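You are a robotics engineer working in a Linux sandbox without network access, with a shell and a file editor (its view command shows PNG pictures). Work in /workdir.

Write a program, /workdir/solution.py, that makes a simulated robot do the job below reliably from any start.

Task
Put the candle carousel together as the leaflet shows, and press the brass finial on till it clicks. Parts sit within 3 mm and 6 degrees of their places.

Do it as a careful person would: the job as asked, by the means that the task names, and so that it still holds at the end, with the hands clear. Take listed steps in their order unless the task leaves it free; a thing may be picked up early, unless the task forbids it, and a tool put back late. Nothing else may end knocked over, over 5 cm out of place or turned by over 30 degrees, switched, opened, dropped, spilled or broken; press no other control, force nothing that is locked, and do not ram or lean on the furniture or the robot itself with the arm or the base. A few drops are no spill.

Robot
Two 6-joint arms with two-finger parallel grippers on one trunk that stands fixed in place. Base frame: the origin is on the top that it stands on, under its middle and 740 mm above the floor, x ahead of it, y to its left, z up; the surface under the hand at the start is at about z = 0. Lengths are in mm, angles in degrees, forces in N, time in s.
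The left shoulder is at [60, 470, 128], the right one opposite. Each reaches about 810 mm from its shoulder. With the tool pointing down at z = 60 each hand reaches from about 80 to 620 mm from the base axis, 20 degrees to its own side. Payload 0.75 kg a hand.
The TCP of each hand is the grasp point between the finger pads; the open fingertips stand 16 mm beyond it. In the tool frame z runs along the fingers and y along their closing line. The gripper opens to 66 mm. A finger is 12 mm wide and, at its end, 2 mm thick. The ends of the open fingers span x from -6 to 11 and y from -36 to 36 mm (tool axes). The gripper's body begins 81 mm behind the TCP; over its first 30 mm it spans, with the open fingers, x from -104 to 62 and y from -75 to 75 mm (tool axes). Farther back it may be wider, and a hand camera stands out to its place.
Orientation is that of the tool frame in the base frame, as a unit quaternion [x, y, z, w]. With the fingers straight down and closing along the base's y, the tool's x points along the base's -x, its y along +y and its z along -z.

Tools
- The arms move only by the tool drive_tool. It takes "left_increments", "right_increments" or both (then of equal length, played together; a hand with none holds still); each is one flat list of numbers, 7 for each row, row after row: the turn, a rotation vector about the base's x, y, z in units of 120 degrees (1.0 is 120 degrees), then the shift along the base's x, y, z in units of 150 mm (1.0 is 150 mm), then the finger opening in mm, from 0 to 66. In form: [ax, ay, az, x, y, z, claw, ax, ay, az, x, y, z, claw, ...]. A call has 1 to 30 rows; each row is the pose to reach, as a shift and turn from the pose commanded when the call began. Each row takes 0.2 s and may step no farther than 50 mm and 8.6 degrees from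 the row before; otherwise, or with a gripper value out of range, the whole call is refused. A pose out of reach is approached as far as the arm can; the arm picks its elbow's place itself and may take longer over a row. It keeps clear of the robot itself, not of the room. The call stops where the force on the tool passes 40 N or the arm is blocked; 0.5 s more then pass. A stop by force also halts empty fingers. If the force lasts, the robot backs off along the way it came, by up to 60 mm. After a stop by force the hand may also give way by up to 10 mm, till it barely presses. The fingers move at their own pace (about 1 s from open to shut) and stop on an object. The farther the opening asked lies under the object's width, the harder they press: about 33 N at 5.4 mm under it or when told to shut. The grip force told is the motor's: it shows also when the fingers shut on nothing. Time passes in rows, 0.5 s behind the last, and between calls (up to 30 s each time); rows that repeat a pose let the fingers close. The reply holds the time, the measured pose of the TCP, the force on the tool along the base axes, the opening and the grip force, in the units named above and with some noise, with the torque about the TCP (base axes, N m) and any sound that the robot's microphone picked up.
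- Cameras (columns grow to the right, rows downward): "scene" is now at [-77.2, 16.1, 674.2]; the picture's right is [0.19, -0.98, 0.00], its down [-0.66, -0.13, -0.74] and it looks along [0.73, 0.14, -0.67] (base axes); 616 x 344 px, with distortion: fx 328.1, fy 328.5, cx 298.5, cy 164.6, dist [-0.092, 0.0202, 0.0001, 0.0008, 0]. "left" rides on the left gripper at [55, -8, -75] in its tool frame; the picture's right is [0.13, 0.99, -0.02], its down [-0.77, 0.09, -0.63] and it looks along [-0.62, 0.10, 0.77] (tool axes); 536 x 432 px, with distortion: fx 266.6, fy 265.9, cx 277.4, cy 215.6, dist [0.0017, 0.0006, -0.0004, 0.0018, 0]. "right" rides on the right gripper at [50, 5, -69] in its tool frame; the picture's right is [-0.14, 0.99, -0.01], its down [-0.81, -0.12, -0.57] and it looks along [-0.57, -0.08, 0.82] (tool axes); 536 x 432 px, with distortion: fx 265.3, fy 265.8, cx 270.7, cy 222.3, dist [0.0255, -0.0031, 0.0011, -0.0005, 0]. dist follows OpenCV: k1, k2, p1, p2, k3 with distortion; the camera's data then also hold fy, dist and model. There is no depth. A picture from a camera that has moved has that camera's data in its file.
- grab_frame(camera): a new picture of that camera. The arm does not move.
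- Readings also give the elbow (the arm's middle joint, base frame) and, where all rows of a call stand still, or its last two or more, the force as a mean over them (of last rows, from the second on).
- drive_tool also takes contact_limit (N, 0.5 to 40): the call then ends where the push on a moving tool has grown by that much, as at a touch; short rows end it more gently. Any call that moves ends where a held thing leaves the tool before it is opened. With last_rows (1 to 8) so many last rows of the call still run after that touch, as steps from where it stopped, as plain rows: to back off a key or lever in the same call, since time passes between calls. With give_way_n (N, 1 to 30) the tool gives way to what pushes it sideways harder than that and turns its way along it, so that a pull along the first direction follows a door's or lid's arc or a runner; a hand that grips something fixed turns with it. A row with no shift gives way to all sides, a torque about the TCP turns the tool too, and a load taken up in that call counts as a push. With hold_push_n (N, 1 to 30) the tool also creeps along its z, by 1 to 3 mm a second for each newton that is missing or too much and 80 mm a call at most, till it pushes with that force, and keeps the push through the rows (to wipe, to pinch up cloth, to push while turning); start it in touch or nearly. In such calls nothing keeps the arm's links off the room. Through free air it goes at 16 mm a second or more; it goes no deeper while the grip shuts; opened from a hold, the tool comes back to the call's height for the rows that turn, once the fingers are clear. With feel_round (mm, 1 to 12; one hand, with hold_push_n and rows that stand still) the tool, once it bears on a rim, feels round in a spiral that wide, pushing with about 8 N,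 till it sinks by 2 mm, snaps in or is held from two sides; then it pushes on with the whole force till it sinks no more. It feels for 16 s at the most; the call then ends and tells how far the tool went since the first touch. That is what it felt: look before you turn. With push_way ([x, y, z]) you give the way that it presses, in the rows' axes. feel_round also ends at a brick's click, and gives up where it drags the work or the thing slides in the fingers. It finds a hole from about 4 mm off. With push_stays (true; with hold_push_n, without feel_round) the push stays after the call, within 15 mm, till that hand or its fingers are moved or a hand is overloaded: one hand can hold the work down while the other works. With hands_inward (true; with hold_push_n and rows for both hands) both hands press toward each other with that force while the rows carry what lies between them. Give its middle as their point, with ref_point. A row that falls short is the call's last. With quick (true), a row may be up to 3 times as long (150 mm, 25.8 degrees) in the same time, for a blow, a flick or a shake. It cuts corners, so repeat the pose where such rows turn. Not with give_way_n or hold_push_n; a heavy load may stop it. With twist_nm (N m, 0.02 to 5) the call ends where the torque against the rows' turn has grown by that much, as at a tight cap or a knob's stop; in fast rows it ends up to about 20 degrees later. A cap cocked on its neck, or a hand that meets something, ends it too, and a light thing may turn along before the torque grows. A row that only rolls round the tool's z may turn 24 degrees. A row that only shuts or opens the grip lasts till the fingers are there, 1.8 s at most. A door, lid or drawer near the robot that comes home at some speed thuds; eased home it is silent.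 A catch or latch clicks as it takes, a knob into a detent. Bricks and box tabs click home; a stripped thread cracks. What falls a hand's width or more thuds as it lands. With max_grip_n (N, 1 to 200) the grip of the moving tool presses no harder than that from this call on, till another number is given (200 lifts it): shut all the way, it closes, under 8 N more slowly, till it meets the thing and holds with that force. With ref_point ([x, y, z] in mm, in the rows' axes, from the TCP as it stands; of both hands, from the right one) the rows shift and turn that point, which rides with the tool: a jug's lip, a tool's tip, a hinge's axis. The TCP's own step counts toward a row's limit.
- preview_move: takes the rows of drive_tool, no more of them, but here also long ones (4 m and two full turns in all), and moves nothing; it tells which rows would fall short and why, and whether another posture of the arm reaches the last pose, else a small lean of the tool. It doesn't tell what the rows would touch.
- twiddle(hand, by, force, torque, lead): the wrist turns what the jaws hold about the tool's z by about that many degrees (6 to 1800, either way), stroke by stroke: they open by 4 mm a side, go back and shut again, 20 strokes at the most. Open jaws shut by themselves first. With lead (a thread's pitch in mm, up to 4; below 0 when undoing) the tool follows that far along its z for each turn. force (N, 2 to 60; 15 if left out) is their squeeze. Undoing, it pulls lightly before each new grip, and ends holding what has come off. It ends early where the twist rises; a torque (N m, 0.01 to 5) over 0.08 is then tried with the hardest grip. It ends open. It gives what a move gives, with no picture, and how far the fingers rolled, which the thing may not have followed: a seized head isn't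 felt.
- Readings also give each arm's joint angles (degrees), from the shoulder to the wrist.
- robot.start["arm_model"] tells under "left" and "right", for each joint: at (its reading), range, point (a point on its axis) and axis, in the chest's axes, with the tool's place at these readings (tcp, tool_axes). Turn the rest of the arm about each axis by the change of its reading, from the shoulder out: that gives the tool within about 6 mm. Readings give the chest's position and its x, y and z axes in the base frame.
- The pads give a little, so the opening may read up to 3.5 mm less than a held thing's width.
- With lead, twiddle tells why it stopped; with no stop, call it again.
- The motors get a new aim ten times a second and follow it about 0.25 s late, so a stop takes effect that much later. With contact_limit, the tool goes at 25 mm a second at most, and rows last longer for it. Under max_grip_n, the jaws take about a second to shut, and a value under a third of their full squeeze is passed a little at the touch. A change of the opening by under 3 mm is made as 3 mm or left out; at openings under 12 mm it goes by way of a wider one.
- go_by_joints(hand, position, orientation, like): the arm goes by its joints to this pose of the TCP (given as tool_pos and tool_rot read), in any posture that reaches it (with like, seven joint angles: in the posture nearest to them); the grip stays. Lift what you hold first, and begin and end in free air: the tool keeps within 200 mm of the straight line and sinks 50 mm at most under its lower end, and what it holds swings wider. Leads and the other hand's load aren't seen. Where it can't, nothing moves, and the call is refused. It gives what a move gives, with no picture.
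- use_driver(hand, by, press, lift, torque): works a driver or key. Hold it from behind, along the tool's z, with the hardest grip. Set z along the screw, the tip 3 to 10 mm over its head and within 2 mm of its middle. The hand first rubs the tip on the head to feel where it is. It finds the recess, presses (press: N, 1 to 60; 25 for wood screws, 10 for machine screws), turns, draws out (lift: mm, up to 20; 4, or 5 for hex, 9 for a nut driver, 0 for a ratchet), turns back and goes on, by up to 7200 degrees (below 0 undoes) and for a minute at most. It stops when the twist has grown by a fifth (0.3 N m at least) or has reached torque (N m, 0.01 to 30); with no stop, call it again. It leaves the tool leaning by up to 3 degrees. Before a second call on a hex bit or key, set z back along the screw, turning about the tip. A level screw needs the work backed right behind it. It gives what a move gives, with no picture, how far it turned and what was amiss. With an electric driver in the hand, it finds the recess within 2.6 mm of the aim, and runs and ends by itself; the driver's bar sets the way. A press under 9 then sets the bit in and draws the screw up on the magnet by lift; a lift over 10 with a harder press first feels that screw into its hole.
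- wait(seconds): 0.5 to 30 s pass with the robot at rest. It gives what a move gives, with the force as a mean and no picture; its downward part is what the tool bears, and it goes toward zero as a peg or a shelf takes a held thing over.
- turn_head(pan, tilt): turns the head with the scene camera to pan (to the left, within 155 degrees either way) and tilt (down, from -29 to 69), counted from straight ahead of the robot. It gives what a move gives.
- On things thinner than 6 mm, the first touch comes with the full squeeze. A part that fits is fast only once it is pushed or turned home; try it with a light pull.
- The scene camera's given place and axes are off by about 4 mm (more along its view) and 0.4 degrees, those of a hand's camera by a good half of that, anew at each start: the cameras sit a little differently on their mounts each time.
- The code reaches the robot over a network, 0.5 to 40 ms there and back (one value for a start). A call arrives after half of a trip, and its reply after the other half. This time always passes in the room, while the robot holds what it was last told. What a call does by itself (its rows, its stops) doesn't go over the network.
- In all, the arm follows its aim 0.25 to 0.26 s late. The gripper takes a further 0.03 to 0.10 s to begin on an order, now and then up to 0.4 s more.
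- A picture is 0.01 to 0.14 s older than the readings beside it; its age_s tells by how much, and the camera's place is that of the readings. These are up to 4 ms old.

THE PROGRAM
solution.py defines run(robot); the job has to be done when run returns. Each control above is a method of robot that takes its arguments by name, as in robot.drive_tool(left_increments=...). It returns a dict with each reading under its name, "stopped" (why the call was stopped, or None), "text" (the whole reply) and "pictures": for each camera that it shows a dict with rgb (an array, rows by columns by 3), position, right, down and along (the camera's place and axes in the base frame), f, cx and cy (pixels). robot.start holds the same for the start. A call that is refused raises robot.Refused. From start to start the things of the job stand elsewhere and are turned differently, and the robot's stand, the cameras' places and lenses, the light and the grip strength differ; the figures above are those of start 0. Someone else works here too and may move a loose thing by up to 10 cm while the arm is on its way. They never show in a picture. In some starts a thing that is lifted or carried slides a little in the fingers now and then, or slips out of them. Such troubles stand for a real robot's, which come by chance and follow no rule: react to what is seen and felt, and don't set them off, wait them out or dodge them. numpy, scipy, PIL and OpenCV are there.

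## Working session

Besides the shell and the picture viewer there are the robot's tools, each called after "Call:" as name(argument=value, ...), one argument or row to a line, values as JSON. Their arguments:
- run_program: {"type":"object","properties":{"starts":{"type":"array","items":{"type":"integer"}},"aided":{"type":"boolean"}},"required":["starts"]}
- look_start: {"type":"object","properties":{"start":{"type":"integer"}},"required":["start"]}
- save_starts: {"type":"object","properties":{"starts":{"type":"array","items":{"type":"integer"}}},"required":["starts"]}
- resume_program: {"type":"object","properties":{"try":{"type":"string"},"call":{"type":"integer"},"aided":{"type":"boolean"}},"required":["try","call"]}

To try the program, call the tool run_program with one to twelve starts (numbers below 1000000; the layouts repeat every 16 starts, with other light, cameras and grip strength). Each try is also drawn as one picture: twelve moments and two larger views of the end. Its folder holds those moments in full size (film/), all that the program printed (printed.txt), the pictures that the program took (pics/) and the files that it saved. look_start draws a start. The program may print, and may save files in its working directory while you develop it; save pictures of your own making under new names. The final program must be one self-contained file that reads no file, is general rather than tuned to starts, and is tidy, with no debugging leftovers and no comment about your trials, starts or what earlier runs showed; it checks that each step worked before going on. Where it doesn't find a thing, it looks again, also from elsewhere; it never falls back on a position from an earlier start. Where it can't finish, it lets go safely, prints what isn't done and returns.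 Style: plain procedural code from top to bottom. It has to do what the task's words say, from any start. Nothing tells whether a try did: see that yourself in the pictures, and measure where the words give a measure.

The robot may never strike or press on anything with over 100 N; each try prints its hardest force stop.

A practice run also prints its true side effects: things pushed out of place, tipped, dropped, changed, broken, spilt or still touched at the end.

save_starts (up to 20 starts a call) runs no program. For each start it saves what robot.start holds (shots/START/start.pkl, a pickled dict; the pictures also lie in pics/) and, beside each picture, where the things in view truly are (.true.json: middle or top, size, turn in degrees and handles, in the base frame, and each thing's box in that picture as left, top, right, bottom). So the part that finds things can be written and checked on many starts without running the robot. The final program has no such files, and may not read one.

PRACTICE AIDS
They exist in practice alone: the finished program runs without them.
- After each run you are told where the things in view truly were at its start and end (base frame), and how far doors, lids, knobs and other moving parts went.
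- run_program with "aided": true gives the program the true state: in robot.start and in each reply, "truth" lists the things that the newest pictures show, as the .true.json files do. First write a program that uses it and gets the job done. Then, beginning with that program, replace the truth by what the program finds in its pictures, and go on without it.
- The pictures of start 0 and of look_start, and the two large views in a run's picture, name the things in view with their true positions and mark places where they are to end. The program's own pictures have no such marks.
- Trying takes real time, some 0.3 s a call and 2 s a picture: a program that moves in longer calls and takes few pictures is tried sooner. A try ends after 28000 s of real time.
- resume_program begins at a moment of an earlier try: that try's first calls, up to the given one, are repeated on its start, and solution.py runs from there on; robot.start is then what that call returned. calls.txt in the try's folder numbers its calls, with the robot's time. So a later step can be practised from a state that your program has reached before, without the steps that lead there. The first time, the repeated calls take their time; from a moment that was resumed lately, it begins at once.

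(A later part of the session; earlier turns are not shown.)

```bash
cd /workdir && cat dev/src/90_task.py
```

```text
# ---------------------------------------------------------------- the steps of the job

def raised(pose, height):
    return shift(Z * height) @ pose


def make_way(world, arm, postures):
    """Parks the other arm if it is near any of the postures."""
    room, other = surroundings(world, world.bodies, floor=-500), partner(world, arm)
    room.company = [posture(other)]
    if clearance(room, arm, np.array(postures), FIST).min() < ROOMY:
        park(world, other)


def sight_of(world, arm, part, tool):
    """A picture of the part from the hand, which goes on toward the tool pose while its camera looks past the part."""
    for _ in range(5):
        view, way = take_view(world, arm), (place_of(arm.hand) - tool)[:3, 3]
        if len(showing(world, view, part)) > 25 or norm(way) < 25:
            break
        glide(world, arm, shift(0.6 * way) @ tool)
    return view


def fetch(world, name):
    """Takes up a part of that name."""
    pick = plan_pick(world, name)
    arm, part, planned = pick.arm, pick.part, place_of(pick.part)
    note("PICK", name, arm.name, planned[:3, 3].round(), pick.cost, pick.joints.round(), "tilt", angle(pick.grip[:3, 2], -Z), apply(pick.grip, PAD), pick.opening, pick.gate.tightest, pick.gate.free)  # DEV
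    tool, spot = planned @ pick.grip, apply(pick.grip, PAD)
    make_way(world, arm, [pick.gate.joints, pick.joints])
    open_hand(world, arm, pick.opening)
    travel(world, arm, pick.gate.joints)
    part.setbacks += 1
    for doubt, least in ((3, max(0.3, 0.45 - 0.03 * part.setbacks)), (1, 0.2)):
        loosen(world, part, doubt, doubt)
        if not track(world, part, [sight_of(world, arm, part, tool)], least):
            snapshot(world, "lost", world.views[-1:], part)  # DEV
            forget(world, part)
            raise Trouble(f"the {name} is not where it was")
        snapshot(world, "pick", world.views[-1:], part)  # DEV
        if norm(apply(place_of(part), spot) - apply(planned, spot)) > 9 or angle(place_of(part)[:3, 2], planned[:3, 2]) > 12:
            return
        goal = shift(apply(place_of(part), spot) - apply(planned, spot)) @ tool
        if doubt > 1:
            glide(world, arm, shift(6 * unit(place_of(arm.hand)[:3, 3] - goal[:3, 3]) + 2 * Z) @ goal)
    glide(world, arm, raised(goal, 1), 4)
    line_up(world, arm, goal, PAD, 0.8)
    set_claw(world, arm, 0)
    note("gap", arm.gap, width_of(world, name))  # DEV
    if not width_of(world, name) / 2 < arm.gap < width_of(world, name) + (3 if pick.seat else 20):
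        set_claw(world, arm, pick.opening)
        forget(world, part)
        raise Trouble(f"the fingers missed the {name}")
    attach(world, part, arm.hand)
    arm.load, arm.held_gap, part.seat, part.misses = part, arm.gap, None, 0
    glide(world, arm, raised(place_of(arm.hand), 22), 4, freely=False)
    back_out(world, arm)


def release(world, arm, carrier):
    if arm.load:
        attach(world, arm.load, carrier)
        loosen(world, arm.load, 1.5, 3)
        arm.load = None
    back_out(world, arm)


def look_at_work(world, arm):
    """Measures the held part and the carousel with both hands' cameras."""
    views = [take_view(world, each) for each in world.arms]
    track_carousel(world, views)
    found = track_load(world, arm, views)
    snapshot(world, "work", views, arm.load)  # DEV
    if not found:
        raise Trouble(f"the {arm.load.name} is not seen in the hand")


def tool_for(arm, seat, height):
    """The tool's pose that holds the part so high over its seat; a round part is held from the side that was planned."""
    pose = seat_pose(seat) @ shift(Z * height)
    if HOLDS[arm.load.name][1] is ROUND:
        pose = pose @ turn(Z, heading((inverse(pose) @ tool_at(arm, seat.joints) @ arm.load.pose)[:3, 0]))
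    tool = pose @ inverse(arm.load.pose)
    if norm(untwist(inverse(tool) @ tool_at(arm, seat.joints))[3:]) > 30 * DEG:
        raise Trouble(f"the {arm.load.name} or its seat has turned")
    return tool


def enter(world, arm, seat, mouth):
    """Lines the part up just over the mouth of its seat, and dips it in by the shoulder alone, which keeps it on its line."""
    part = arm.load
    for offset in (0 * Z, 0 * Z, *spokes(3) * 0.4, 0 * Z, *spokes(4) * 0.8):
        if abs(height_over(seat, part) - mouth - 5) > 2:
            glide(world, arm, tool_for(arm, seat, mouth + 5), 4)
        look_at_work(world, arm)
        joints = joints_for(arm, shift(offset) @ tool_for(arm, seat, mouth - 0.5), bend_of(posture(arm)))
        if not np.isfinite(joints).all():
            break
        upward = np.eye(6)[1] / levers(arm, joints, place_of(part)[:3, 3])[2, 1] / DEG
        line_up(world, arm, tool_at(arm, joints + 4.5 * upward), part.pose[:3, 3], 0.3)
        for depth in (4, 6, 10) if part.name == "candle" else (4, 5.5):
            follow(world, arm, posture(arm) - np.outer((0.5, 1), upward * (height_over(seat, part) - mouth + depth)), freely=False)
            note("enter", offset, (inverse(seat_pose(seat)) @ place_of(part))[:3, 3] - Z * mouth, "F", world.reply[arm.name + "_contact_force"])  # DEV
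            if height_over(seat, part) < mouth - 3:
                look_at_work(world, arm)
                note("entered", (inverse(seat_pose(seat)) @ place_of(part))[:3, 3] - Z * mouth, angle(seat_pose(seat)[:3, 2], place_of(part)[:3, 2]))  # DEV
                if height_over(seat, part) < mouth - 2:
                    return
                break
        glide(world, arm, raised(place_of(arm.hand), 6), 3, freely=False)
    raise Trouble(f"the {part.name} did not go into its seat")


def sink(world, arm, seat, height):
    """Slides the part down its seat's axis to that height."""
    tool = place_of(arm.hand)
    glide(world, arm, shift(seat_pose(seat)[:3, 2] * (height - height_over(seat, arm.load))) @ tool, 4, freely=False)


def push_home(world, arm, seat):
    """Presses the held part harder and harder while it is seen to stand proud."""
    for force in (3, 6, 10, 13, 16):
        look_at_work(world, arm)
        note("sunk", (inverse(seat_pose(seat)) @ place_of(arm.load))[:3, 3], "F", world.reply[arm.name + "_contact_force"])  # DEV
        if height_over(seat, arm.load) < 1:
            break
        press(world, arm, place_of(arm.load)[:3, 3], -force * Z)
    press(world, arm, place_of(arm.load)[:3, 3], -1.5 * Z)


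def press_till_click(world, arm, point, forces):
    for force in forces:
        if not world.clicked and arm.lift < 31:
            press(world, arm, point, -force * Z)
            note("pressed", force, place_of(arm.hand)[:3, 3] - point, "F", world.reply[arm.name + "_contact_force"], arm.gap)  # DEV
    press(world, arm, point, -1.5 * Z)


def click_on(world, arm, seat):
    """Presses the finial on: first as it is held, then from above with the fingertips, which cannot slide down it."""
    tool, crown = place_of(arm.hand), apply(place_of(arm.load), Z * 35.8 * world.size)
    tool = shift(crown - min(apply(tool, FINGERTIP), key=lambda corner: corner[2])) @ tool
    try:
        press_till_click(world, arm, crown, (8, 14, 20))
        if not world.clicked:
            release(world, arm, seat.carrier)
            set_claw(world, arm, 8)
            glide(world, arm, raised(tool, 8))
            line_up(world, arm, raised(tool, 3), PAD, 0.5)
            glide(world, arm, raised(tool, -1.5), 3, freely=False)
            snapshot(world, "tips", [take_view(world, each) for each in world.arms], world.parts[-1])  # DEV
            press_till_click(world, arm, crown, (14, 20, 25, 30, 35))
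            snapshot(world, "tips", [take_view(world, each) for each in world.arms], world.parts[-1])  # DEV
    finally:
        release(world, arm, seat.carrier)


def insert(world, arm, seat):
    """Puts the held part into its seat and pushes it home."""
    part = arm.load
    hover = joints_for(arm, tool_for(arm, seat, seat.depth + 5), bend_of(seat.joints))
    points = apply(seat_pose(seat) @ shift(Z * (seat.depth + 5)), np.vstack([some(part.shape.skin, 30), spokes(30) * 9]))
    watch(world, arm, [seat.gate.joints, seat.joints, hover], points, 170)
    track_carousel(world, [take_view(world, partner(world, arm))])
    travel(world, arm, seat.gate.joints)
    look_at_work(world, arm)
    glide(world, arm, tool_for(arm, seat, seat.depth + 12))
    enter(world, arm, seat, seat.depth)
    if part.name == "cross":  # it goes on over the spindle's shoulder, then onto the pillars' pegs
        enter(world, arm, seat, 21.2 * world.size)
        enter(world, arm, seat, 12 * world.size)
    sink(world, arm, seat, -1.5)
    if part.name == "finial":
        click_on(world, arm, seat)
    else:
        push_home(world, arm, seat)


def deliver(world, arm):
    """Puts the held part in its place, or else lays it down for a better grip."""
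    part = arm.load
    track_load(world, arm, [take_view(world, arm)])
    snapshot(world, "held", world.views[-1:], part)  # DEV
    seat = plan_place(world, arm)
    note("PLACE", part.name, seat.carrier.name, seat_pose(seat)[:3, 3].round(), seat.cost, seat.joints.round(), seat.gate.tightest, seat.gate.free)  # DEV
    part.misses += 1
    world.clicked = False
    if seat.depth:
        insert(world, arm, seat)
    else:
        make_way(world, arm, [seat.gate.joints, seat.joints])
        travel(world, arm, seat.gate.joints)
        glide(world, arm, tool_for(arm, seat, 12))
        sink(world, arm, seat, 0.5)
    release(world, arm, seat.carrier)
    views = [take_view(world, each) for each in (world.arms if seat.depth else [arm])]
    if seat.depth:
        track_carousel(world, views)
    found = track(world, part, views, 0.25 if seat.depth else 0.7 * CLARITY[part.name])
    snapshot(world, "placed", views, part)  # DEV
    if not found:
        forget(world, part)
        raise Trouble(f"the {part.name} is not where it was put")
    if seat.depth:
        settle(world, part, views, 1.4 if part.name == "candle" and part.setbacks < 3 else 2)
    note("PLACED", part.name, bool(part.seat))  # DEV


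def lead(world, plan):
    """Slides or turns the base, or turns the hub, as planned."""
    body, planned = plan.body, place_of(plan.body)
    note("TURN", body.name, heading(plan.sweep[-1][:3, 0]), (plan.sweep[-1] @ planned - planned)[:2, 3].round(), plan.cost, [(way.arm.name, way.path[0].round(), way.path[-1].round()) for way in plan.ways])  # DEV
    first = plan.ways[0]
    if body.name == "hub":
        watch(world, first.arm, [first.gate.joints, *first.path[::4]], apply(planned, spokes(24) * 80 + Z * 30), 220)
    else:
        make_way(world, first.arm, [first.gate.joints])
    for way in plan.ways:
        open_hand(world, way.arm, plan.opening)
        travel(world, way.arm, way.gate.joints)
    track_carousel(world, [take_view(world, arm) for arm in world.arms])
    moved = place_of(body) @ inverse(planned)
    if any(norm((moved @ way.tool - way.tool)[:3, 3]) > 7 for way in plan.ways):
        return
    for way in plan.ways:
        glide(world, way.arm, moved @ way.tool, 6)
        line_up(world, way.arm, moved @ way.tool, PAD, 1)
    if body.name == "base":
        for arm in world.arms:
            set_claw(world, arm, 0)
        note("gap", [arm.gap for arm in world.arms])  # DEV
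    try:
        if min(arm.gap for arm in world.arms) < 8:
            raise Trouble("the fingers missed a cup")
        play(world, [(way.arm, aim_for(way.arm, way.path + posture(way.arm) - way.path[0], np.sign(np.gradient(way.path, axis=0))))
                     for way in plan.ways])
        note("swept", [(posture(way.arm) - way.path[-1], world.reply[way.arm.name + "_contact_force"], way.arm.gap) for way in plan.ways])  # DEV
        body.pose = inverse(place_of(body.parent)) @ plan.sweep[-1] @ place_of(body)
    finally:
        for way in plan.ways:
            set_claw(world, way.arm, plan.opening)
    loosen(world, world.bodies[0], (5, 5, 0), (0, 0, 5))
    track_carousel(world, [take_view(world, arm) for arm in (*world.arms, None)])
    snapshot(world, "turned", world.views[-3:], body)  # DEV
    note("led", untwist(inverse(plan.sweep[-1] @ planned) @ place_of(body)) / errors(1, 1))  # DEV
    for way in plan.ways:
        back_out(world, way.arm)


def due(world):
    """The name of the next part to be fitted, if any."""
    return next((part.name for part in world.parts if not part.seat), None)


def next_step(world, name):
    """Does the next thing that is needed to fit a part of that name."""
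    if holding := [arm for arm in world.arms if arm.load]:
        deliver(world, holding[0])
    elif not loose(world, name):
        raise Trouble(f"the {name} was not found")
    elif plan := plan_preparation(world, name):
        lead(world, plan)
    else:
        fetch(world, name)


def clear_hands(world):
    for arm in (*world.arms, world.arms[0]):
        with suppress(Trouble, world.robot.Refused):
            park(world, arm)


def take_stock(world):
    """Looks the carousel over, and while something is missing, its likely places and then the whole table."""
    clear_hands(world)
    for count, hinted in ((4, True), (6, True), (15, False)):
        survey(world, count, [middle_of(world.bodies[0]), *likely_places(world)] if hinted else [])
        if all(body.known for body in world.bodies):
            break


def get_bearings(robot):
    """Finds the arms' errors and all the things; begins anew if the base is moved meanwhile."""
    for attempt in range(5):
        world = new_world(robot, attempt)
        try:
            calibrate(world)
            survey(world, 15)
            return world
        except (Trouble, robot.Refused) as trouble:
            print(f"Starting over, as {trouble}.")
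    clear_hands(world)


def assemble(world):
    """Works through the steps while they lead anywhere. Takes stock after every trouble, before the cross and at the end."""
    unsure, most, troubles = not all(body.known for body in world.bodies), 0, 0
    for _ in range(200):
        try:
            checkpoint(world)  # DEV
            if unsure:
                take_stock(world)
            name = due(world)
            if name is None:
                return
            next_step(world, name)
            unsure = due(world) != name and due(world) in ("cross", None)
        except (Trouble, world.robot.Refused) as trouble:
            print(f"Looking again, as {trouble}.")
            note("TROUBLE", trouble)  # DEV
            dump(world, "trouble")  # DEV
            unsure, troubles = True, troubles + 1
            if troubles > 8:
                return
        if len(fitted(world)) > most:
            most, troubles = len(fitted(world)), 0


def run(robot):
    robot = watched(robot)  # DEV
    world = get_bearings(robot)
    if world is None:
        print("Nothing is done: the carousel's base was not found.")
        return
    assemble(world)
    for arm in world.arms * 2:
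        if arm.load:
            arm.load.misses = 3
            with suppress(Trouble, robot.Refused):
                deliver(world, arm)
    clear_hands(world)
    note("END", [(p.name, height_over(p.seat, p).round(1), skew_in(p.seat, p).round(1)) for p in fitted(world)])  # DEV
    dump(world, "end")  # DEV
    missing = [part.name for part in world.parts if not part.seat]
    print(f"Not fitted: {', '.join(missing)}." if missing else "The carousel is complete, with the finial pressed home.")
```

```bash
cd /workdir && cat dev/src/70_room.py dev/src/75_motion.py
```

```text
# ---------------------------------------------------------------- keeping clear of things

ROOMY = 32  # the clearance that quick moves need
LEAFLET_BERTH = 1.06  # the elbows pass close by the leaflet's corners, so it counts as this much larger
FIST = np.array([(0, 0, -20, 45), (0, 35, -85, 45), (0, -35, -85, 45), (-65, 0, -120, 50), (0, 0, -160, 45)])


class Trouble(Exception):
    """A step did not go as planned."""


def partner(world, arm):
    return world.arms[arm is world.arms[0]]


def thinned(points, pitch):
    return points[np.unique((points / pitch).round() @ [1, 1e3, 1e6], return_index=True)[1]]


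def part_balls(part):
    return np.insert(thinned(part.shape.skin, 10), 3, 1, 1)


def bulk_of(arm, hand=hand_balls):
    """The hand and what it holds, as balls in the tool's frame."""
    return np.vstack([hand(arm.gap)] + ([carried(arm.load.pose, part_balls(arm.load))] if arm.load else []))


def fist_of(arm):
    """The same in a few balls, to keep the arms apart."""
    return np.vstack([FIST] + ([carried(arm.load.pose, some(part_balls(arm.load), 24))] if arm.load else []))


def surroundings(world, but=(), floor=0):
    """The things that stand about; unknown ones may reach up to the floor. Postures of the other arm go into room.company."""
    skipped = [*but, *(arm.load for arm in world.arms)]
    points = np.vstack([-1000 * Z] + [apply(place_of(body), body.shape.skin * (LEAFLET_BERTH if body.name == "leaflet" else 1))
                                      for body in world.bodies if body.known and body not in skipped])
    fine, coarse = (cKDTree(cloud, 48, balanced_tree=False) for cloud in (points, thinned(points, 7)))
    return Record(world=world, fine=fine, coarse=coarse, floor=floor, company=[])


def gaps(room, bulk, enough):
    """How far each ball is from the table and the things on it."""
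    radii = bulk[..., 3]
    distances = bulk[..., 2] - place_of(room.world.table)[2, 3] - room.floor * (bulk[..., 0] > 220)
    for small, large, tree in ((0, 6, room.fine), (6, 14, room.coarse), (14, 50, room.coarse)):
        group = (radii > small) & (radii <= large)
        distances[group] = np.minimum(distances[group], tree.query(bulk[group][:, :3], distance_upper_bound=large + enough)[0])
    return np.minimum(distances - radii, enough)


def clearance(room, arm, joints, bulk):
    """How far an arm is from everything, up to ROOMY, for any number of postures."""
    result, valid = np.full(joints.shape[:-1], -99.0), np.isfinite(joints).all(-1)
    result[valid] = gaps(room, arm_balls(arm, joints[valid], bulk), ROOMY).min(-1)
    ours, other = arm_balls(arm, joints[valid], fist_of(arm))[:, :, None], partner(room.world, arm)
    for stance in room.company:
        theirs = arm_balls(other, stance, fist_of(other))
        apart = norm(ours[..., :3] - theirs[:, :3], axis=-1) - ours[..., 3] - theirs[:, 3]
        result[valid] = np.minimum(result[valid], apart.min((1, 2)) - 15)
    return result


def bend_of(joints):
    return 1 if joints[4] > 0 else -1


def way_out(room, arm, joints, bulk):
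    """The best straight way from a posture into the open: where it ends, and its tightest spot."""
    tool, lengths = tool_at(arm, joints), np.arange(7, 170, 7)
    back, home = -tool[:3, 2], unit((SHOULDERS[arm.name] - tool[:3, 3]) * [1, 1, 0])
    ways = unit([Z, Z + back, back, back * [1, 1, 0.3], 2 * Z + home, Z + home])
    paths = joints_for(arm, shift(ways[:, None] * lengths[:, None]) @ tool, bend_of(joints))
    smooth = abs(np.diff(paths, axis=1, prepend=np.broadcast_to(joints, (len(ways), 1, 6)))).max(2) < 15
    paths[~(smooth & (leeway(paths) > min(0, leeway(joints) - 1)))] = np.nan
    free = clearance(room, arm, paths, bulk)
    tightest = np.minimum.accumulate(free, axis=1)
    merits = 25 * np.tanh(tightest / 6) + np.minimum(tightest, 14) + 0.6 * free - 0.03 * lengths
    best = np.unravel_index(merits.argmax(), merits.shape)
    return Record(joints=paths[best], tightest=tightest[best], free=free[best])


def route(room, arm, start, goal, bulk):
    """Postures to pass on the way from one posture to another, by the least detour that is free; loads stay over the table."""
    def tightest(a, b):
        return clearance(room, arm, np.linspace(a, b, int(abs(b - a) @ [0.5, 0.5, 0.4, 0.15, 0.2, 0.1]) + 2), bulk).min()

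    def detour(height):
        stops = start + (goal - start) * np.sort(np.clip(random.uniform(-0.5, 1.5, (random.integers(1, 3), 6)), 0, 1), 0)
        stops[:, 1:3] -= random.uniform((0.2, -0.7), (1, 0.7), (len(stops), 2)) * height
        return np.vstack([start, np.clip(stops, LOWEST + 3, HIGHEST - 3), goal])

    def length(way):
        points = tool_at(arm, way)[:, :3, 3]
        overhang = np.maximum(0, 70 - room_on_table(room.world, points)).sum() if arm.load else 0
        return norm(np.diff(points, axis=0), axis=1).sum() + 3 * overhang + 30 * len(way)

    random, wanted = room.world.random, min(tightest(start, start), tightest(goal, goal)) - 3
    best, stops = tightest(start, goal), [goal]
    for way in sorted(map(detour, np.geomspace(5, 60, 130)), key=length):
        if best < wanted and leeway(way[1:-1]).min() > -6 and (free := min(map(tightest, way, way[1:]))) > best:
            best, stops = free, way[1:]
    if best < min(12, wanted):
        raise Trouble(f"the {arm.name} arm has no free way")
    return stops


# ---------------------------------------------------------------- moving the arms
# Friction gives each joint some play: it follows its aim only once that leads by enough. Both the middle and the
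# width of the play grow with the weight that the joint bears. Figures are in degrees and N m, one for each joint.

WEIGHTS = ((1, (20, 0, 200), 7.8), (2, (0, 0, 150), 7.4), (5, (-9, 0, -111), 8.3))  # link, where on it, N
SAG = np.array([0, 0.147, 0.11, 0.7, 0.2, 0])
PLAY, PLAY_BY_WEIGHT = np.array([0.15, 0.3, 0.5, 0.25, 0.25, 0.22]), np.array([0, 0.1, 0, 0, 0, 0])
DROOP = np.array([0, 0.32, 0, 0, 0, 0])
SCATTER = np.array([0.07, 0.11, 0.15, 0.15, 0.16, 0.14])
STIFFNESS = np.array([2.5, 6, 6.5, 1.2, 3.7, 0.2])


def lag(arm, joints, sides):
    """How far the joints stand from their aims after moving up (side 1) or down (-1), or in the middle of their play (0)."""
    chain = frames(arm, joints)
    torques = sum(-weight / 1000 * levers(arm, joints, apply(chain[..., j, :, :], np.array(at)))[..., 2, :] * (np.arange(6) <= j)
                  for j, at, weight in WEIGHTS)
    learnt = arm.lags[0] * (1 - sides) / 2 + arm.lags[1] * (1 + sides) / 2
    return DROOP + SAG * torques - sides * (PLAY + PLAY_BY_WEIGHT * abs(torques)) + learnt


def aim_for(arm, joints, sides):
    return joints - arm.offsets - lag(arm, joints, sides)


def command(world, control, aims, **arguments):
    """Calls the robot, and keeps track of the arms' aims and of their loads."""
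    reply = control(**arguments)
    take_readings(world, reply)
    halted = (reply["stopped"] or "commanded pose is now" in reply["text"]
              or any(abs(arm.reading - aim).max() > 25 for arm, aim in aims))
    for arm, aim in aims:
        arm.aim = arm.reading if halted else aim
    for arm in world.arms:
        if arm.load and arm.gap < arm.held_gap / 3:
            lost, arm.load = arm.load, None
            forget(world, lost)
            raise Trouble(f"the {lost.name} slipped out of the fingers")
    if halted:
        raise Trouble(f"a move stopped short: {reply['stopped']}")
    if "leant on" in reply["text"]:
        raise Trouble("an arm touched something")


def swing(world, arm, joints):
    """A move through open space with all joints turning evenly. Loads go in rows, as the robot might take them its own way."""
    aim = aim_for(arm, joints, np.sign(joints - posture(arm)))
    tool = frames(arm, aim)[-1]
    note("swing", arm.name, joints.round(), bool(arm.load))  # DEV
    if not arm.load:
        with suppress(world.robot.Refused):
            command(world, world.robot.go_by_joints, [(arm, aim)], hand=arm.name, position=tool[:3, 3].tolist(),
                    orientation=Rotation.from_matrix(tool[:3, :3]).as_quat().tolist(), like=np.insert(aim * arm.signs, 2, 0).tolist())
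            return
    drive(world, arm, np.linspace(arm.aim, aim, int(abs(aim - arm.aim).max() / 3) + 2)[1:])
    note("rows", bool(arm.load), "err", posture(arm) - joints)  # DEV


def play(world, tracks):
    """One call with a row for each aim, for one arm or for both."""
    options = {}
    for arm, aims in tracks:
        start, tools = frames(arm, arm.aim)[-1], frames(arm, aims)[:, -1]
        turns = Rotation.from_matrix(tools[:, :3, :3] @ start[:3, :3].T).as_rotvec(degrees=True)
        rows = np.c_[turns / 120, (tools[:, :3, 3] - start[:3, 3]) / 150, np.full(len(aims), arm.claw)]
        options[arm.name + "_increments"] = rows.round(7).ravel().tolist()
    command(world, world.robot.drive_tool, [(arm, aims[-1]) for arm, aims in tracks], **options)


def drive(world, arm, aims):
    """Plays any number of aims; long steps are cut up."""
    tools = frames(arm, [arm.aim, *aims])[:, -1]
    strides = [max(norm(d[:3]) / 45, norm(d[3:]) / DEG / 8) for d in map(untwist, inverse(tools[:-1]) @ tools[1:])]
    aims = np.vstack([np.linspace(a, b, int(stride) + 2)[1:] for a, b, stride in zip([arm.aim, *aims], aims, strides)])
    for batch in np.array_split(aims, (len(aims) + 29) // 30):
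        play(world, [(arm, batch)])


def set_claw(world, arm, opening):
    arm.claw = float(min(opening, 66))
    drive(world, arm, [arm.aim] * 2)


def follow(world, arm, path, freely=True):
    """Leads the joints along postures; those that are to stay rest in the middle of their play. Free moves teach the lags."""
    start = posture(arm)
    path = np.vstack([start, path])
    sides = np.sign(np.diff(path, axis=0)) * (np.ptp(path, axis=0) > 0.02)
    aims = aim_for(arm, path[1:], sides)
    drive(world, arm, [aim_for(arm, start, 0.7 * sides[0]), *aims, aims[-1]])
    note("motion", arm.name, start, path[-1], posture(arm), sides[-1], arm.reading - arm.aim, len(path), freely)  # DEV
    if freely:
        stuck = (posture(arm) - start) * sides[-1] < 0.03
        surprise = np.clip(posture(arm) - path[-1] - 0.1 * stuck * sides[-1], -0.5, 0.5)
        arm.lags = np.clip(arm.lags + 0.25 * surprise * (sides[-1] == [[-1], [1]]), -0.8, 0.8)


def glide(world, arm, goal, pace=8, freely=True):
    """Moves the tool straight to a pose, by so many millimetres a row."""
    tool = place_of(arm.hand)
    way = untwist(inverse(tool) @ goal)
    rows = int(max(norm(way[:3]), norm(way[3:]) * 150) / pace) + 1
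    path = joints_for(arm, tool @ twist(np.linspace(0 * way, way, rows + 1)[1:]), bend_of(posture(arm)))
    if leeway(path).min() < -5 or abs(np.diff([posture(arm), *path], axis=0)).max() > 30:
        raise Trouble(f"a pose is out of the {arm.name} arm's reach")
    follow(world, arm, path, freely)
    note("glide", arm.name, (goal[:3, 3] - tool[:3, 3]).round(), "err", place_of(arm.hand)[:3, 3] - goal[:3, 3], "F", world.reply[arm.name + "_contact_force"])  # DEV


def line_up(world, arm, goal, tip, within):
    """Brings a point that rides with the tool closely to its place, each time with the few joints that serve best."""
    weights = 1 / errors((within, within, 1.5), 1.0)
    for _ in range(14):
        tool = place_of(arm.hand)
        if arm.lift > 9.5:  # it bears on something
            goal = shift(Z * (apply(tool, tip) - apply(goal, tip) + 1.6)) @ goal
        miss = np.r_[apply(goal, tip) - apply(tool, tip), untwist(goal @ inverse(tool))[3:]] * weights
        if max(norm(miss[:2]), abs(miss[2]), norm(miss[3:])) < 1:
            break
        J = weights[:, None] * levers(arm, posture(arm), apply(tool, tip)) * DEG
        choices = np.array(list(product((0, 1), repeat=6))[1:])
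        steps = np.linalg.pinv(J * choices[:, None]) @ miss
        costs = ((steps @ J.T - miss) ** 2).sum(1) + 0.3 * choices @ ((J * SCATTER) ** 2).sum(0)
        follow(world, arm, posture(arm) + steps[costs.argmin()])
    note("line_up", _, miss[:3] / weights[:3])  # DEV


def press(world, arm, point, force):
    """Leans on what is under the point with about that force, by giving each joint its share of it."""
    torques = force @ levers(arm, posture(arm), point)[:3] / 1000
    follow(world, arm, posture(arm) + np.outer((0.5, 1), torques / STIFFNESS), freely=False)


def back_out(world, arm):
    """Leaves a tight spot on a straight way; fingers that aren't to carry anything open first."""
    if not arm.load and not arm.claw:
        set_claw(world, arm, arm.gap + 14)
    room = surroundings(world)
    if clearance(room, arm, posture(arm)[None], bulk_of(arm))[0] < ROOMY - 8:
        room.company = [posture(partner(world, arm))]
        way = way_out(room, arm, posture(arm), bulk_of(arm))
        if np.isfinite(way.joints).all():
            glide(world, arm, tool_at(arm, way.joints))


def travel(world, arm, joints, floor=0):
    """Goes to a posture in the open, round whatever is in the way."""
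    if abs(joints - posture(arm)).max() > 0.5:
        back_out(world, arm)
        room = surroundings(world, floor=floor)
        room.company = [posture(partner(world, arm))]
        for stop in route(room, arm, posture(arm), joints, bulk_of(arm)):
            swing(world, arm, stop)


def open_hand(world, arm, opening=66):
    """Sets the fingers of an empty hand, where they have room for it."""
    if not arm.load and arm.claw != opening:
        back_out(world, arm)
        set_claw(world, arm, opening)


def park(world, arm):
    travel(world, arm, solve(arm, shift(SHOULDERS[arm.name] + [270, 0, 160]) @ pointing(0, 20)))
    open_hand(world, arm)
```

```bash
cd /workdir && cat dev/src/85_plans.py
```

```text
# ---------------------------------------------------------------- planning how to take a part and where to put it

# For each part: its width between the pads, the turns that leave it alike, and the spots (x, z) to take it by, the best first.
ROUND = range(0, 360, 10)
HOLDS = {"spindle": (9.6, (0, 180), ((0, 70), (0, 100))), "toadstool": (27.8, ROUND, ((0, 38.6),)),
         "tree": (26, ROUND, ((0, 22), (0, 37))), "pillar": (17.6, ROUND, ((0, 64.5), (0, 113))),
         "candle": (14.1, ROUND, ((0, 42), (0, 56))), "cross": (22, (0, 90, 180, 270), ((30, 7.7), (42.5, 7.7))),
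         "hub": (53, ROUND, ((0, 10),)), "vane": (11.4, (0,), ((14, 6.5), (28, 6.5), (42, 6.5))),
         "finial": (21.4, ROUND, ((0, 25.6),))}
FLAT_SIDES = {"vane": [1, 2], "cross": [1]}  # their own axes along which the parts that aren't round get clamped
PAD = np.array([3, 0, 8.5])  # the spot between the fingers that holds a part, in the tool's frame
RISES = (0, 3.5, 5.5)


def width_of(world, name):
    return HOLDS[name][0] * world.size


def spots_of(world, name):
    return np.insert(HOLDS[name][2], 1, 0, 1) * world.size


def room_in_hand(world, name, tools):
    """How far a part stays from all of the hand but the pads, for tool poses in the part's frame."""
    hand = hand_balls(width_of(world, name))
    hand = carried(tools, hand[hand[:, 2] < -20])
    return (cKDTree(world.shapes[name].skin).query(hand[..., :3], distance_upper_bound=50)[0] - hand[..., 3]).min(1)


def grips(world, name):
    """The proper ways to hold a part: the tool's poses in the part's frame, and what speaks against each."""
    spots = spots_of(world, name)
    courses = range(0, 180, 15) if name == "spindle" else (0,) if HOLDS[name][1] is ROUND else (0, 180)
    spot, course, tilt, roll = np.array(list(product(range(len(spots)), courses, range(0, 130, 6), (0, 180)))).T
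    tools = shift(spots[spot]) @ pointing(course, tilt, roll) @ shift(-PAD)
    free = room_in_hand(world, name, tools)
    costs = 0.5 * spot + 0.6 * (roll > 0) + (np.maximum(0, tilt - 40) / 25) ** 2 + np.exp(-free / 2)
    return Record(tools=tools[free > 0.5], costs=costs[free > 0.5])


def stations(room, arm, tools, opening, lift):
    """How awkward it is to stand at each of the tool poses and to rise from there, and the postures for it."""
    low, high = (np.stack([joints_for(arm, shift(Z * z) @ tools, bend) for bend in (1, -1)]) for z in (0, lift))
    ease = np.minimum(leeway(low), leeway(high))
    costs = 4 * np.exp(-ease / 3) + (low[..., 3] / 130) ** 2 + (abs(high - low).max(-1) / 30) ** 2
    costs = np.where(ease > 1, costs, np.inf)
    low, high = (np.where((costs[0] <= costs[1])[..., None], *joints) for joints in (low, high))
    costs = costs.min(0)
    for joints in (low, high):
        valid = np.isfinite(costs)
        bulk = arm_balls(arm, joints[valid], hand_balls(min(66, opening)))
        free = gaps(room, bulk, 14)
        crowding = (bulk[..., 3] / 8 * (np.exp(-free / 4) - np.exp(-14 / 4))).sum(1)
        costs[valid] += np.where(free.min(1) > 0, crowding, np.inf)
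    return costs, low


def best_stations(world, room, arm, name, pose, tools, lift, rises=(0,)):
    """For each grip, the best of the part's like turns to stand at: its cost, the part's pose and the posture.

    A thin part that lies flat is taken as if it lay higher by one of the rises, which keeps the fingertips off the table."""
    rises, yaws = np.array(list(product(rises, HOLDS[name][1]))).T
    poses = shift(np.outer(rises, Z)) @ pose @ turn(Z, yaws)
    costs, joints = stations(room, arm, poses[:, None] @ tools, width_of(world, name) + 12, lift)
    costs += 0.2 * rises[:, None] ** 2
    best = costs.argmin(0), np.arange(len(tools))
    return Record(costs=costs[best], poses=poses[best[0]], joints=joints[best])


def free_seats(world, name, table):
    """The seats in which, as far as is known, nothing stands."""
    taken = np.array([-1000 * Z] + [place_of(part)[:3, 3] for part in world.parts
                                    if (part.seat if table is HOMES else part.known and part.parent.name != "hand")])
    free = [seat for seat in seats(world, name, table) if norm(taken - seat_pose(seat)[:3, 3], axis=1).min() > 4]
    if name == "spindle":  # its two holes are to lie side by side before the arm that brings the figures
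        for seat in free:
            seat.pose = seat.pose @ turn(Z, 90 + heading(apply(inverse(seat_pose(seat)), SHOULDERS["left"])))
    return free


def gate_over(room, arm, joints, seat, bulk):
    """The way from the open to just above a seat, if there is one."""
    hover = joints_for(arm, shift(Z * (seat.depth + 12)) @ tool_at(arm, joints), bend_of(joints))
    gate = way_out(room, arm, hover, bulk)
    return gate if gate.tightest > 1 and gate.free > 12 else None


def proper_picks(world, arm, parts):
    """Picks whose grip also serves in a free seat."""
    name = parts[0].name
    held, homes, room = grips(world, name), free_seats(world, name, HOMES), surroundings(world)
    goals = [best_stations(world, room, arm, name, seat_pose(seat), held.tools, seat.depth + 12) for seat in homes]
    for part in parts:
        pick = best_stations(world, surroundings(world, [part]), arm, name, place_of(part), held.tools, 25, RISES)
        whim = part.setbacks * 2 * world.random.uniform(0.5, 1.5, len(held.tools))
        for seat, goal in zip(homes, goals):
            costs = pick.costs + held.costs + goal.costs + whim
            for i in np.argsort(costs)[:4]:
                yield Record(cost=costs[i], part=part, arm=arm, joints=pick.joints[i], seat=seat, goal=goal.joints[i],
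                             grip=inverse(place_of(part)) @ pick.poses[i] @ held.tools[i])


def rough_picks(world, arm, parts):
    """Picks that serve only to lay a part down in a better way; the fingers may close on it askew."""
    random, count = world.random, 80000
    for part in parts:
        poses, spots = place_of(part) @ turn(Z, random.choice(HOLDS[part.name][1], count)), spots_of(world, part.name)
        spots = spots[0] + np.outer(random.uniform(-0.3, 1, count), spots[-1] - spots[0])
        course, tilt, roll, rise = random.uniform((-90, 0, -110, 0), (90, 75, 110, RISES[-1]), (count, 4)).T
        tools = (shift((poses @ shift(spots))[:, :3, 3] + np.outer(rise, Z))
                 @ pointing(course + heading(middle_of(part) - SHOULDERS[arm.name]), tilt, roll) @ shift(-PAD))
        closing = abs(inverse(poses) @ tools)[:, :3, 1]
        skews = np.arcsin(closing[:, 0 if part.name in FLAT_SIDES else 2]) / DEG
        if part.name in FLAT_SIDES:
            skews = np.hypot(0.8 * skews, 0.6 * np.arccos(closing[:, FLAT_SIDES[part.name]].max(1)) / DEG)
        usable = np.nonzero((skews < 55) & (leeway(joints_for(arm, tools, 1)) > 1))[0]
        usable = usable[np.argsort(skews[usable] * random.random(len(usable)))[:2500]]
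        costs, joints = stations(surroundings(world, [part]), arm, tools[usable], width_of(world, part.name) + 18, 20)
        costs += (skews[usable] / 13) ** 2 + 0.2 * rise[usable] ** 2 + part.setbacks * 2 * random.uniform(0.5, 1.5, len(costs))
        for i in np.argsort(costs)[:60]:
            yield Record(cost=costs[i], part=part, arm=arm, joints=joints[i], seat=None,
                         grip=inverse(place_of(part)) @ tools[usable[i]])


def plan_pick(world, name):
    """Chooses a part, an arm, a grip, how wide to open the fingers and the way in. Parts that can hardly be reached go first."""
    def options(picks, parts):
        return sorted((pick for arm in world.arms for pick in picks(world, arm, parts) if np.isfinite(pick.cost)),
                      key=lambda pick: pick.cost)

    def first_open(picks):
        for pick in picks:
            loaded = np.vstack([hand_balls(width_of(world, name)), carried(inverse(pick.grip), part_balls(pick.part))])
            if pick.seat and not gate_over(surroundings(world, [pick.part]), pick.arm, pick.goal, pick.seat, loaded + [0, 0, 0, 1]):
                continue
            for spare, needed in ((26, 2.3), (18, 1), (12, 1), (26, 0), (18, 0), (12, 0)):
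                pick.opening = min(66, width_of(world, name) + spare)
                hand = hand_balls(pick.opening)
                pick.gate = way_out(room, pick.arm, pick.joints, hand)
                if min(pick.gate.tightest, *clearance(room, pick.arm, pick.joints[None], hand)) > needed and pick.gate.free > 12:
                    return pick

    room, parts = surroundings(world), loose(world, name)
    proper = options(proper_picks, parts)
    remote = [part for part in parts if not any(pick.part is part for pick in proper)
              and min(norm(middle_of(part) - shoulder) for shoulder in SHOULDERS.values()) > 660]
    if pick := first_open(options(rough_picks, remote) + proper) or first_open(options(rough_picks, parts)):
        return pick
    for part in parts:
        part.setbacks += 1
        forget(world, part)
    raise Trouble(f"no grip reaches the {name}")


def resting_places(world, arm):
    """Free spots on the arm's side of the table, as seats without depth. A part that the grip lets only lean is left to tip over."""
    part, random, count = arm.load, world.random, 40000
    leans = np.maximum(0, random.uniform(-40, 130, count))
    spots = random.uniform((270, -60, 0), (680, 560, 0), (count, 3)) * np.sign(SHOULDERS[arm.name])
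    poses = (shift(spots) @ turn(Z, random.uniform(0, 360, count)) @ turn(X, leans) @ turn(Z, random.uniform(0, 360, count))
             @ RESTS[part.name][0] @ turn(Z, random.choice(HOLDS[part.name][1], count)))
    poses[:, 2, 3] = -(poses[:, 2, :3] @ part.shape.corners.T).min(1)
    tools = place_of(world.table) @ poses @ inverse(part.pose)
    usable = (leeway(joints_for(arm, tools, 1)) > 4) & ((apply(tools, GRIPPER[:, :3])[..., 2] - GRIPPER[:, 3]).min(1) > 0)
    poses, leans = poses[usable], leans[usable]
    points = apply(poses, some(part.shape.skin, 20))
    free = surroundings(world).coarse.query(apply(place_of(world.table), points), distance_upper_bound=60)[0].min(1)
    usable = np.nonzero(np.minimum(free, room_on_table(world, points).min(1) - 40) > 25 + leans / 4)[0]
    return [Record(carrier=world.table, pose=poses[i], depth=0, lean=leans[i]) for i in usable[np.argsort(leans[usable])[:400]]]


def plan_place(world, arm):
    """Chooses where the held part goes: home if the grip allows it, else to a place from which another grip does."""
    part, room, homes = arm.load, surroundings(world), free_seats(world, arm.load.name, HOMES)

    def reachable(places):
        for seat in places:
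            goal = best_stations(world, room, arm, part.name, seat_pose(seat), inverse(part.pose)[None], seat.depth + 12)
            seat.cost, seat.joints, seat.pose = goal.costs[0], goal.joints[0], inverse(place_of(seat.carrier)) @ goal.poses[0]
        return [seat for seat in places if np.isfinite(seat.cost)]

    def first_open(options):
        for seat in sorted(options, key=lambda seat: seat.cost):
            seat.gate = gate_over(room, arm, seat.joints, seat, bulk_of(arm))
            if seat.gate:
                return seat

    if part.misses < 3 and (seat := first_open(reachable(homes))):
        return seat
    held = grips(world, part.name)
    finals = [held.costs + np.min([best_stations(world, room, other, part.name, seat_pose(seat), held.tools, seat.depth + 12).costs
                                   for seat in homes], 0, initial=30) for other in world.arms]
    options = reachable(resting_places(world, arm))
    for seat in options:
        seat.cost += seat.lean / 2 + (norm(seat.pose[:3, 3] - middle_of(part)) / 250) ** 2
    options = sorted(options, key=lambda seat: seat.cost)[:120]
    for seat in options:
        regrips = [best_stations(world, room, other, part.name, seat_pose(seat), held.tools[best], 25, RISES).costs + costs[best]
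                   for other, costs in zip(world.arms, finals) for best in [np.argsort(costs)[:12]]]
        seat.cost += np.min(regrips, initial=60)
    if seat := first_open(options):
        return seat
    raise Trouble(f"there is no place for the {part.name}")


def plan_sweep(world, teams, opening, riders, motion):
    """Chooses a team of arms, each with one of its tool poses, to lead the riders through most of a motion of the first."""
    room, fixed, hand = surroundings(world), surroundings(world, riders), hand_balls(opening)

    def best_way(arm, tools, sweep):
        costs, joints = stations(room, arm, tools, opening, 20)
        valid = np.isfinite(costs)
        costs[valid] += stations(fixed, arm, sweep[-1] @ tools[valid], opening, 20)[0]
        for i in np.argsort(costs)[:np.isfinite(costs).sum()]:
            path = joints_for(arm, sweep @ tools[i], bend_of(joints[i]))
            if leeway(path).min() > 1 and abs(np.diff(path, axis=0)).max() < 14:
                gate = way_out(room, arm, joints[i], hand)
                if min(gate.tightest, clearance(fixed, arm, path, hand).min()) > 1:
                    return Record(cost=costs[i], arm=arm, tool=tools[i], path=path, gate=gate)

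    pivot, eased, plans = shift(place_of(riders[0])[:3, 3]), np.sin(np.linspace(0, 90, 29) * DEG) ** 2, []
    for share, team in product((1, 0.8, 0.65, 0.5, 0.35, 0.2), teams):
        sweep = pivot @ twist(np.outer(share * eased, motion)) @ inverse(pivot)
        ways = [best_way(arm, tools, sweep) for arm, tools in team]
        if all(ways):
            plans.append(Record(cost=sum(way.cost + 3 / share for way in ways), ways=ways, sweep=sweep, opening=opening,
                                body=riders[0]))
    if not plans:
        raise Trouble(f"the arms cannot move the {riders[0].name}")
    return min(plans, key=lambda plan: plan.cost)


def plan_base_move(world, way, degrees):
    """Both hands take opposite cups from outside, under the candles."""
    course, tilt, height = np.array(list(product(range(145, 216, 7), range(22, 67, 4), (9.5, 11)))).T
    tools = [seat_pose(cup) @ shift(np.outer(height * world.size, Z)) @ pointing(course + heading(cup.pose[:3, 3]), tilt) @ shift(-PAD)
             for cup in seats(world, "candle", HOMES)]
    teams = [list(zip(world.arms, (tools[k], tools[k - 2]))) for k in range(4)]
    return plan_sweep(world, teams, 34, [world.bodies[0], *fitted(world)],
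                      np.r_[way, 0, 0, np.clip(degrees + 4 * np.sign(degrees), -70, 70) * DEG])


def plan_hub_turn(world, degrees):
    """One hand goes astride a vane with open fingers; some of its way is lost in the play."""
    held, vanes = grips(world, "vane").tools, fitted(world, "vane")
    spots = shift(apply(held, PAD))
    tools = np.vstack([place_of(vane) @ (spots @ shift(Z * 2) @ turn(Z, skew) @ inverse(spots) @ held)[spots[:, 0, 3] < 35]
                       for vane in vanes for skew in (0, -15, 15, -30, 30)])
    return plan_sweep(world, [[(arm, tools)] for arm in world.arms], 26, fitted(world, "hub") + vanes,
                      np.r_[0, 0, 0, 0, 0, (degrees + 10 * np.sign(degrees)) * DEG])


def way_to_better_place(world):
    """The free straight way that brings the base nearest to both arms, and how far it is from them before and after."""
    base = world.bodies[0]
    centre, room = place_of(base)[:3, 3], surroundings(world, [base, *fitted(world)])
    ways = np.array(list(product(range(-200, 41, 5), range(-120, 121, 5), [0.0])))
    free = room.fine.query(centre + 5 * Z + np.linspace(0 * ways, ways, 8))[0]
    ways = ways[free.min(0) >= min(base.shape.corners[:, 0].max() + 18, free[0, 0])]
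    before, after = (np.max([norm((spots - shoulder)[..., :2], axis=-1) for shoulder in SHOULDERS.values()], 0)
                     for spots in (centre, centre + ways))
    best = (np.maximum(after, 590) + 0.1 * norm(ways, axis=1)).argmin()
    return ways[best], before, after[best]


def turn_toward(world, arm, name, within):
    """The least turn of the carousel that brings a free seat so near to the side which the arm reaches best."""
    centre = place_of(world.bodies[0])[:3, 3]
    turns = [wrap(heading(SHOULDERS[arm.name] + 60 * X - centre) - heading(seat_pose(seat)[:3, 3] - place_of(seat.carrier)[:3, 3]))
             for seat in free_seats(world, name, HOMES)]
    least = min(turns, key=abs)
    return least - np.clip(least, -within, within)


def plan_preparation(world, name):
    """The move of the base or of the hub, if any, that is needed to bring a seat for that part within easy reach."""
    _, arm = min(((norm(middle_of(part) - SHOULDERS[arm.name]), arm) for part in loose(world, name) for arm in world.arms),
                 key=lambda pair: pair[0])
    held, room, degrees = grips(world, name), surroundings(world), 0
    if name in ("toadstool", "tree", "pillar", "candle") and not any(
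            (best_stations(world, room, arm, name, seat_pose(seat), held.tools, seat.depth + 12).costs + held.costs).min() < 4
            for seat in free_seats(world, name, HOMES)):
        degrees = turn_toward(world, arm, name, 90 if name == "pillar" else 40)
    way, before, after = way_to_better_place(world)
    if degrees or before > max(680, after + 25):
        return plan_base_move(world, way, degrees)
    if name == "vane" and fitted(world, "vane") and turn_toward(world, arm, name, 25):
        return plan_hub_turn(world, turn_toward(world, arm, name, 0))
```

```bash
cd /workdir && ls runs/037_start228 | head -20; grep -n "text" runs/037_start228/log.txt | head -10 | cut -c1-600; cat dev/lg.py
```

```text
calls.txt
film
film.png
log.txt
motion.pkl
pics
printed.txt
replies.pkl
snaps.pkl
solution.py
world_0062_survey.pkl
world_0129_survey.pkl
world_0685_survey.pkl
world_1245_survey.pkl
world_1247_end.pkl
103:#75   text ['stops so far: 1, the hardest at 50 N', 'stopped (right hand): the force on the tool passed its limit at 50 N (the readings are from after the stop); the commanded pose is now the measured one']
104:#76   text ['stops so far: 1, the hardest at 50 N']
106:#79   text ['stops so far: 1, the hardest at 50 N']
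108:#80   text ['stops so far: 1, the hardest at 50 N']
109:#81   text ['stops so far: 1, the hardest at 50 N']
113:#83   text ['stops so far: 1, the hardest at 50 N']
117:#85   text ['stops so far: 1, the hardest at 50 N']
120:#87   text ['stops so far: 1, the hardest at 50 N']
122:#88   text ['stops so far: 1, the hardest at 50 N']
125:#90   text ['stops so far: 1, the hardest at 50 N']
# lg.py RUN first last [exclude regex]: log lines
import sys,glob,re
d=glob.glob(f'/workdir/runs/{sys.argv[1]}')[0]; a,b=int(sys.argv[2]),int(sys.argv[3]); ex=sys.argv[4] if len(sys.argv)>4 else '$^'
for l in open(d+'/log.txt'):
    m=re.match(r'#(\d+) ',l)
    if m and a<=int(m[1])<=b and not re.search(ex,l): print(re.sub(r' +',' ',l.rstrip().replace('array',''))[:int(sys.argv[5]) if len(sys.argv)>5 else 190])
```

```bash
cd /workdir && python3 dev/lg.py 037_start228 56 80 'track|still' 200; sed -n 62,80p runs/037_start228/calls.txt | cut -c1-160
```

```text
#57 swing right [ 48. -17. 91. -8. 63. 16.] False
#58 swing right [24. 16. 71. -8. 84. 16.] False
#60 swing left [-15. 26. 61. -19. 71. -71.] False
#62 spin base 0.00 0.26 0.26
#62 find pillar tray [ 484. -371. 4.] 1.00 0.52 1103 1.19
#62 find vane tray [532. 167. 5.] 1.00 0.52 1411 1.27
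#62 find spindle [ 552. -451. 34.] 1.00 0.76 686 1.09
#62 spin spindle 72.00 0.27 0.00
#62 find cross [ 561. -322. 18.] 1.00 0.83 929 1.18
#62 find hub [532. 366. 4.] 1.00 0.87 516 1.24
#62 spin hub 0.00 0.34 0.34
#62 find toadstool [379. 379. 31.] 1.00 0.86 163 1.18
#62 find tree [441. 378. 26.] 1.00 0.60 269 1.10
#62 find candle [ 434. -286. 50.] 0.99 0.70 73 0.94
#62 find pillar [ 371. -282. 72.] 1.00 0.60 180 1.11
#62 find vane [453. 197. 27.] 1.00 0.85 403 1.19
#62 find vane [514. 61. 26.] 0.99 0.81 366 1.14
#62 find vane [598. 202. 28.] 1.00 0.78 455 1.10
#62 find vane [456. 135. 28.] 1.00 0.77 376 1.08
#62 find vane [600. 140. 29.] 1.00 0.73 470 1.06
#62 find vane [674. -4. 2.] -0.90 0.77 409 1.06
#62 find finial [610. 356. 6.] 0.04 0.72 159 1.20
#62 spin spindle 0.00 0.28 0.28
#62 spin hub 0.00 0.34 0.34
#62 spin spindle 0.00 0.28 0.28
#62 spin hub 0.00 0.34 0.34
#62 hunch pillar [ 363.28 -397. 73.01]
#62 swing left [ 0. -29. 108. 0. 81. 0.] False
#63 swing right [ 17. -23. 98. -8. 83. 0.] False
#64 swing right [ 0. -29. 108. 0. 81. 0.] False
#67 glide right [-21. -0. 18.] err [ 0.88 0.17 -0.65] F [2.1, 0.3, -4.4]
#67 swing right [ 19. -45. 129. 0. 64. 21.] False
#68 swing right [ 19. -41. 131. 6. 64. 23.] False
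#70 swing right [-25. -33. 131. 23. 77. -52.] False
#72 swing right [ 29. -51. 131. -12. 85. 26.] False
#73 swing right [ 70. -23. 115. -21. 107. 29.] False
#74 swing right [ 75. -2. 119. -52. 107. 48.] False
#75 text ['stops so far: 1, the hardest at 50 N', 'stopped (right hand): the force on the tool passed its limit at 50 N (the readings are from after the stop); the commanded pose is now the measured o
#76 text ['stops so far: 1, the hardest at 50 N']
#78 swing left [ 0. -29. 108. 0. 81. 0.] False
#79 text ['stops so far: 1, the hardest at 50 N']
#79 swing right [ 0. -29. 108. 0. 81. 0.] False
#80 text ['stops so far: 1, the hardest at 50 N']
62 104.8 s go_by_joints
63 106.6 s go_by_joints
64 107.7 s go_by_joints
65 107.7 s grab_frame
66 109.6 s drive_tool
67 110.9 s go_by_joints
68 111.8 s go_by_joints
69 111.8 s grab_frame
70 113.8 s go_by_joints
71 113.9 s grab_frame
72 116.9 s go_by_joints
73 118.4 s go_by_joints
74 119.6 s go_by_joints
75 121.1 s wait
76 121.1 s grab_frame
77 121.2 s grab_frame
78 122.0 s go_by_joints
79 124.2 s go_by_joints
80 125.2 s turn_head
```

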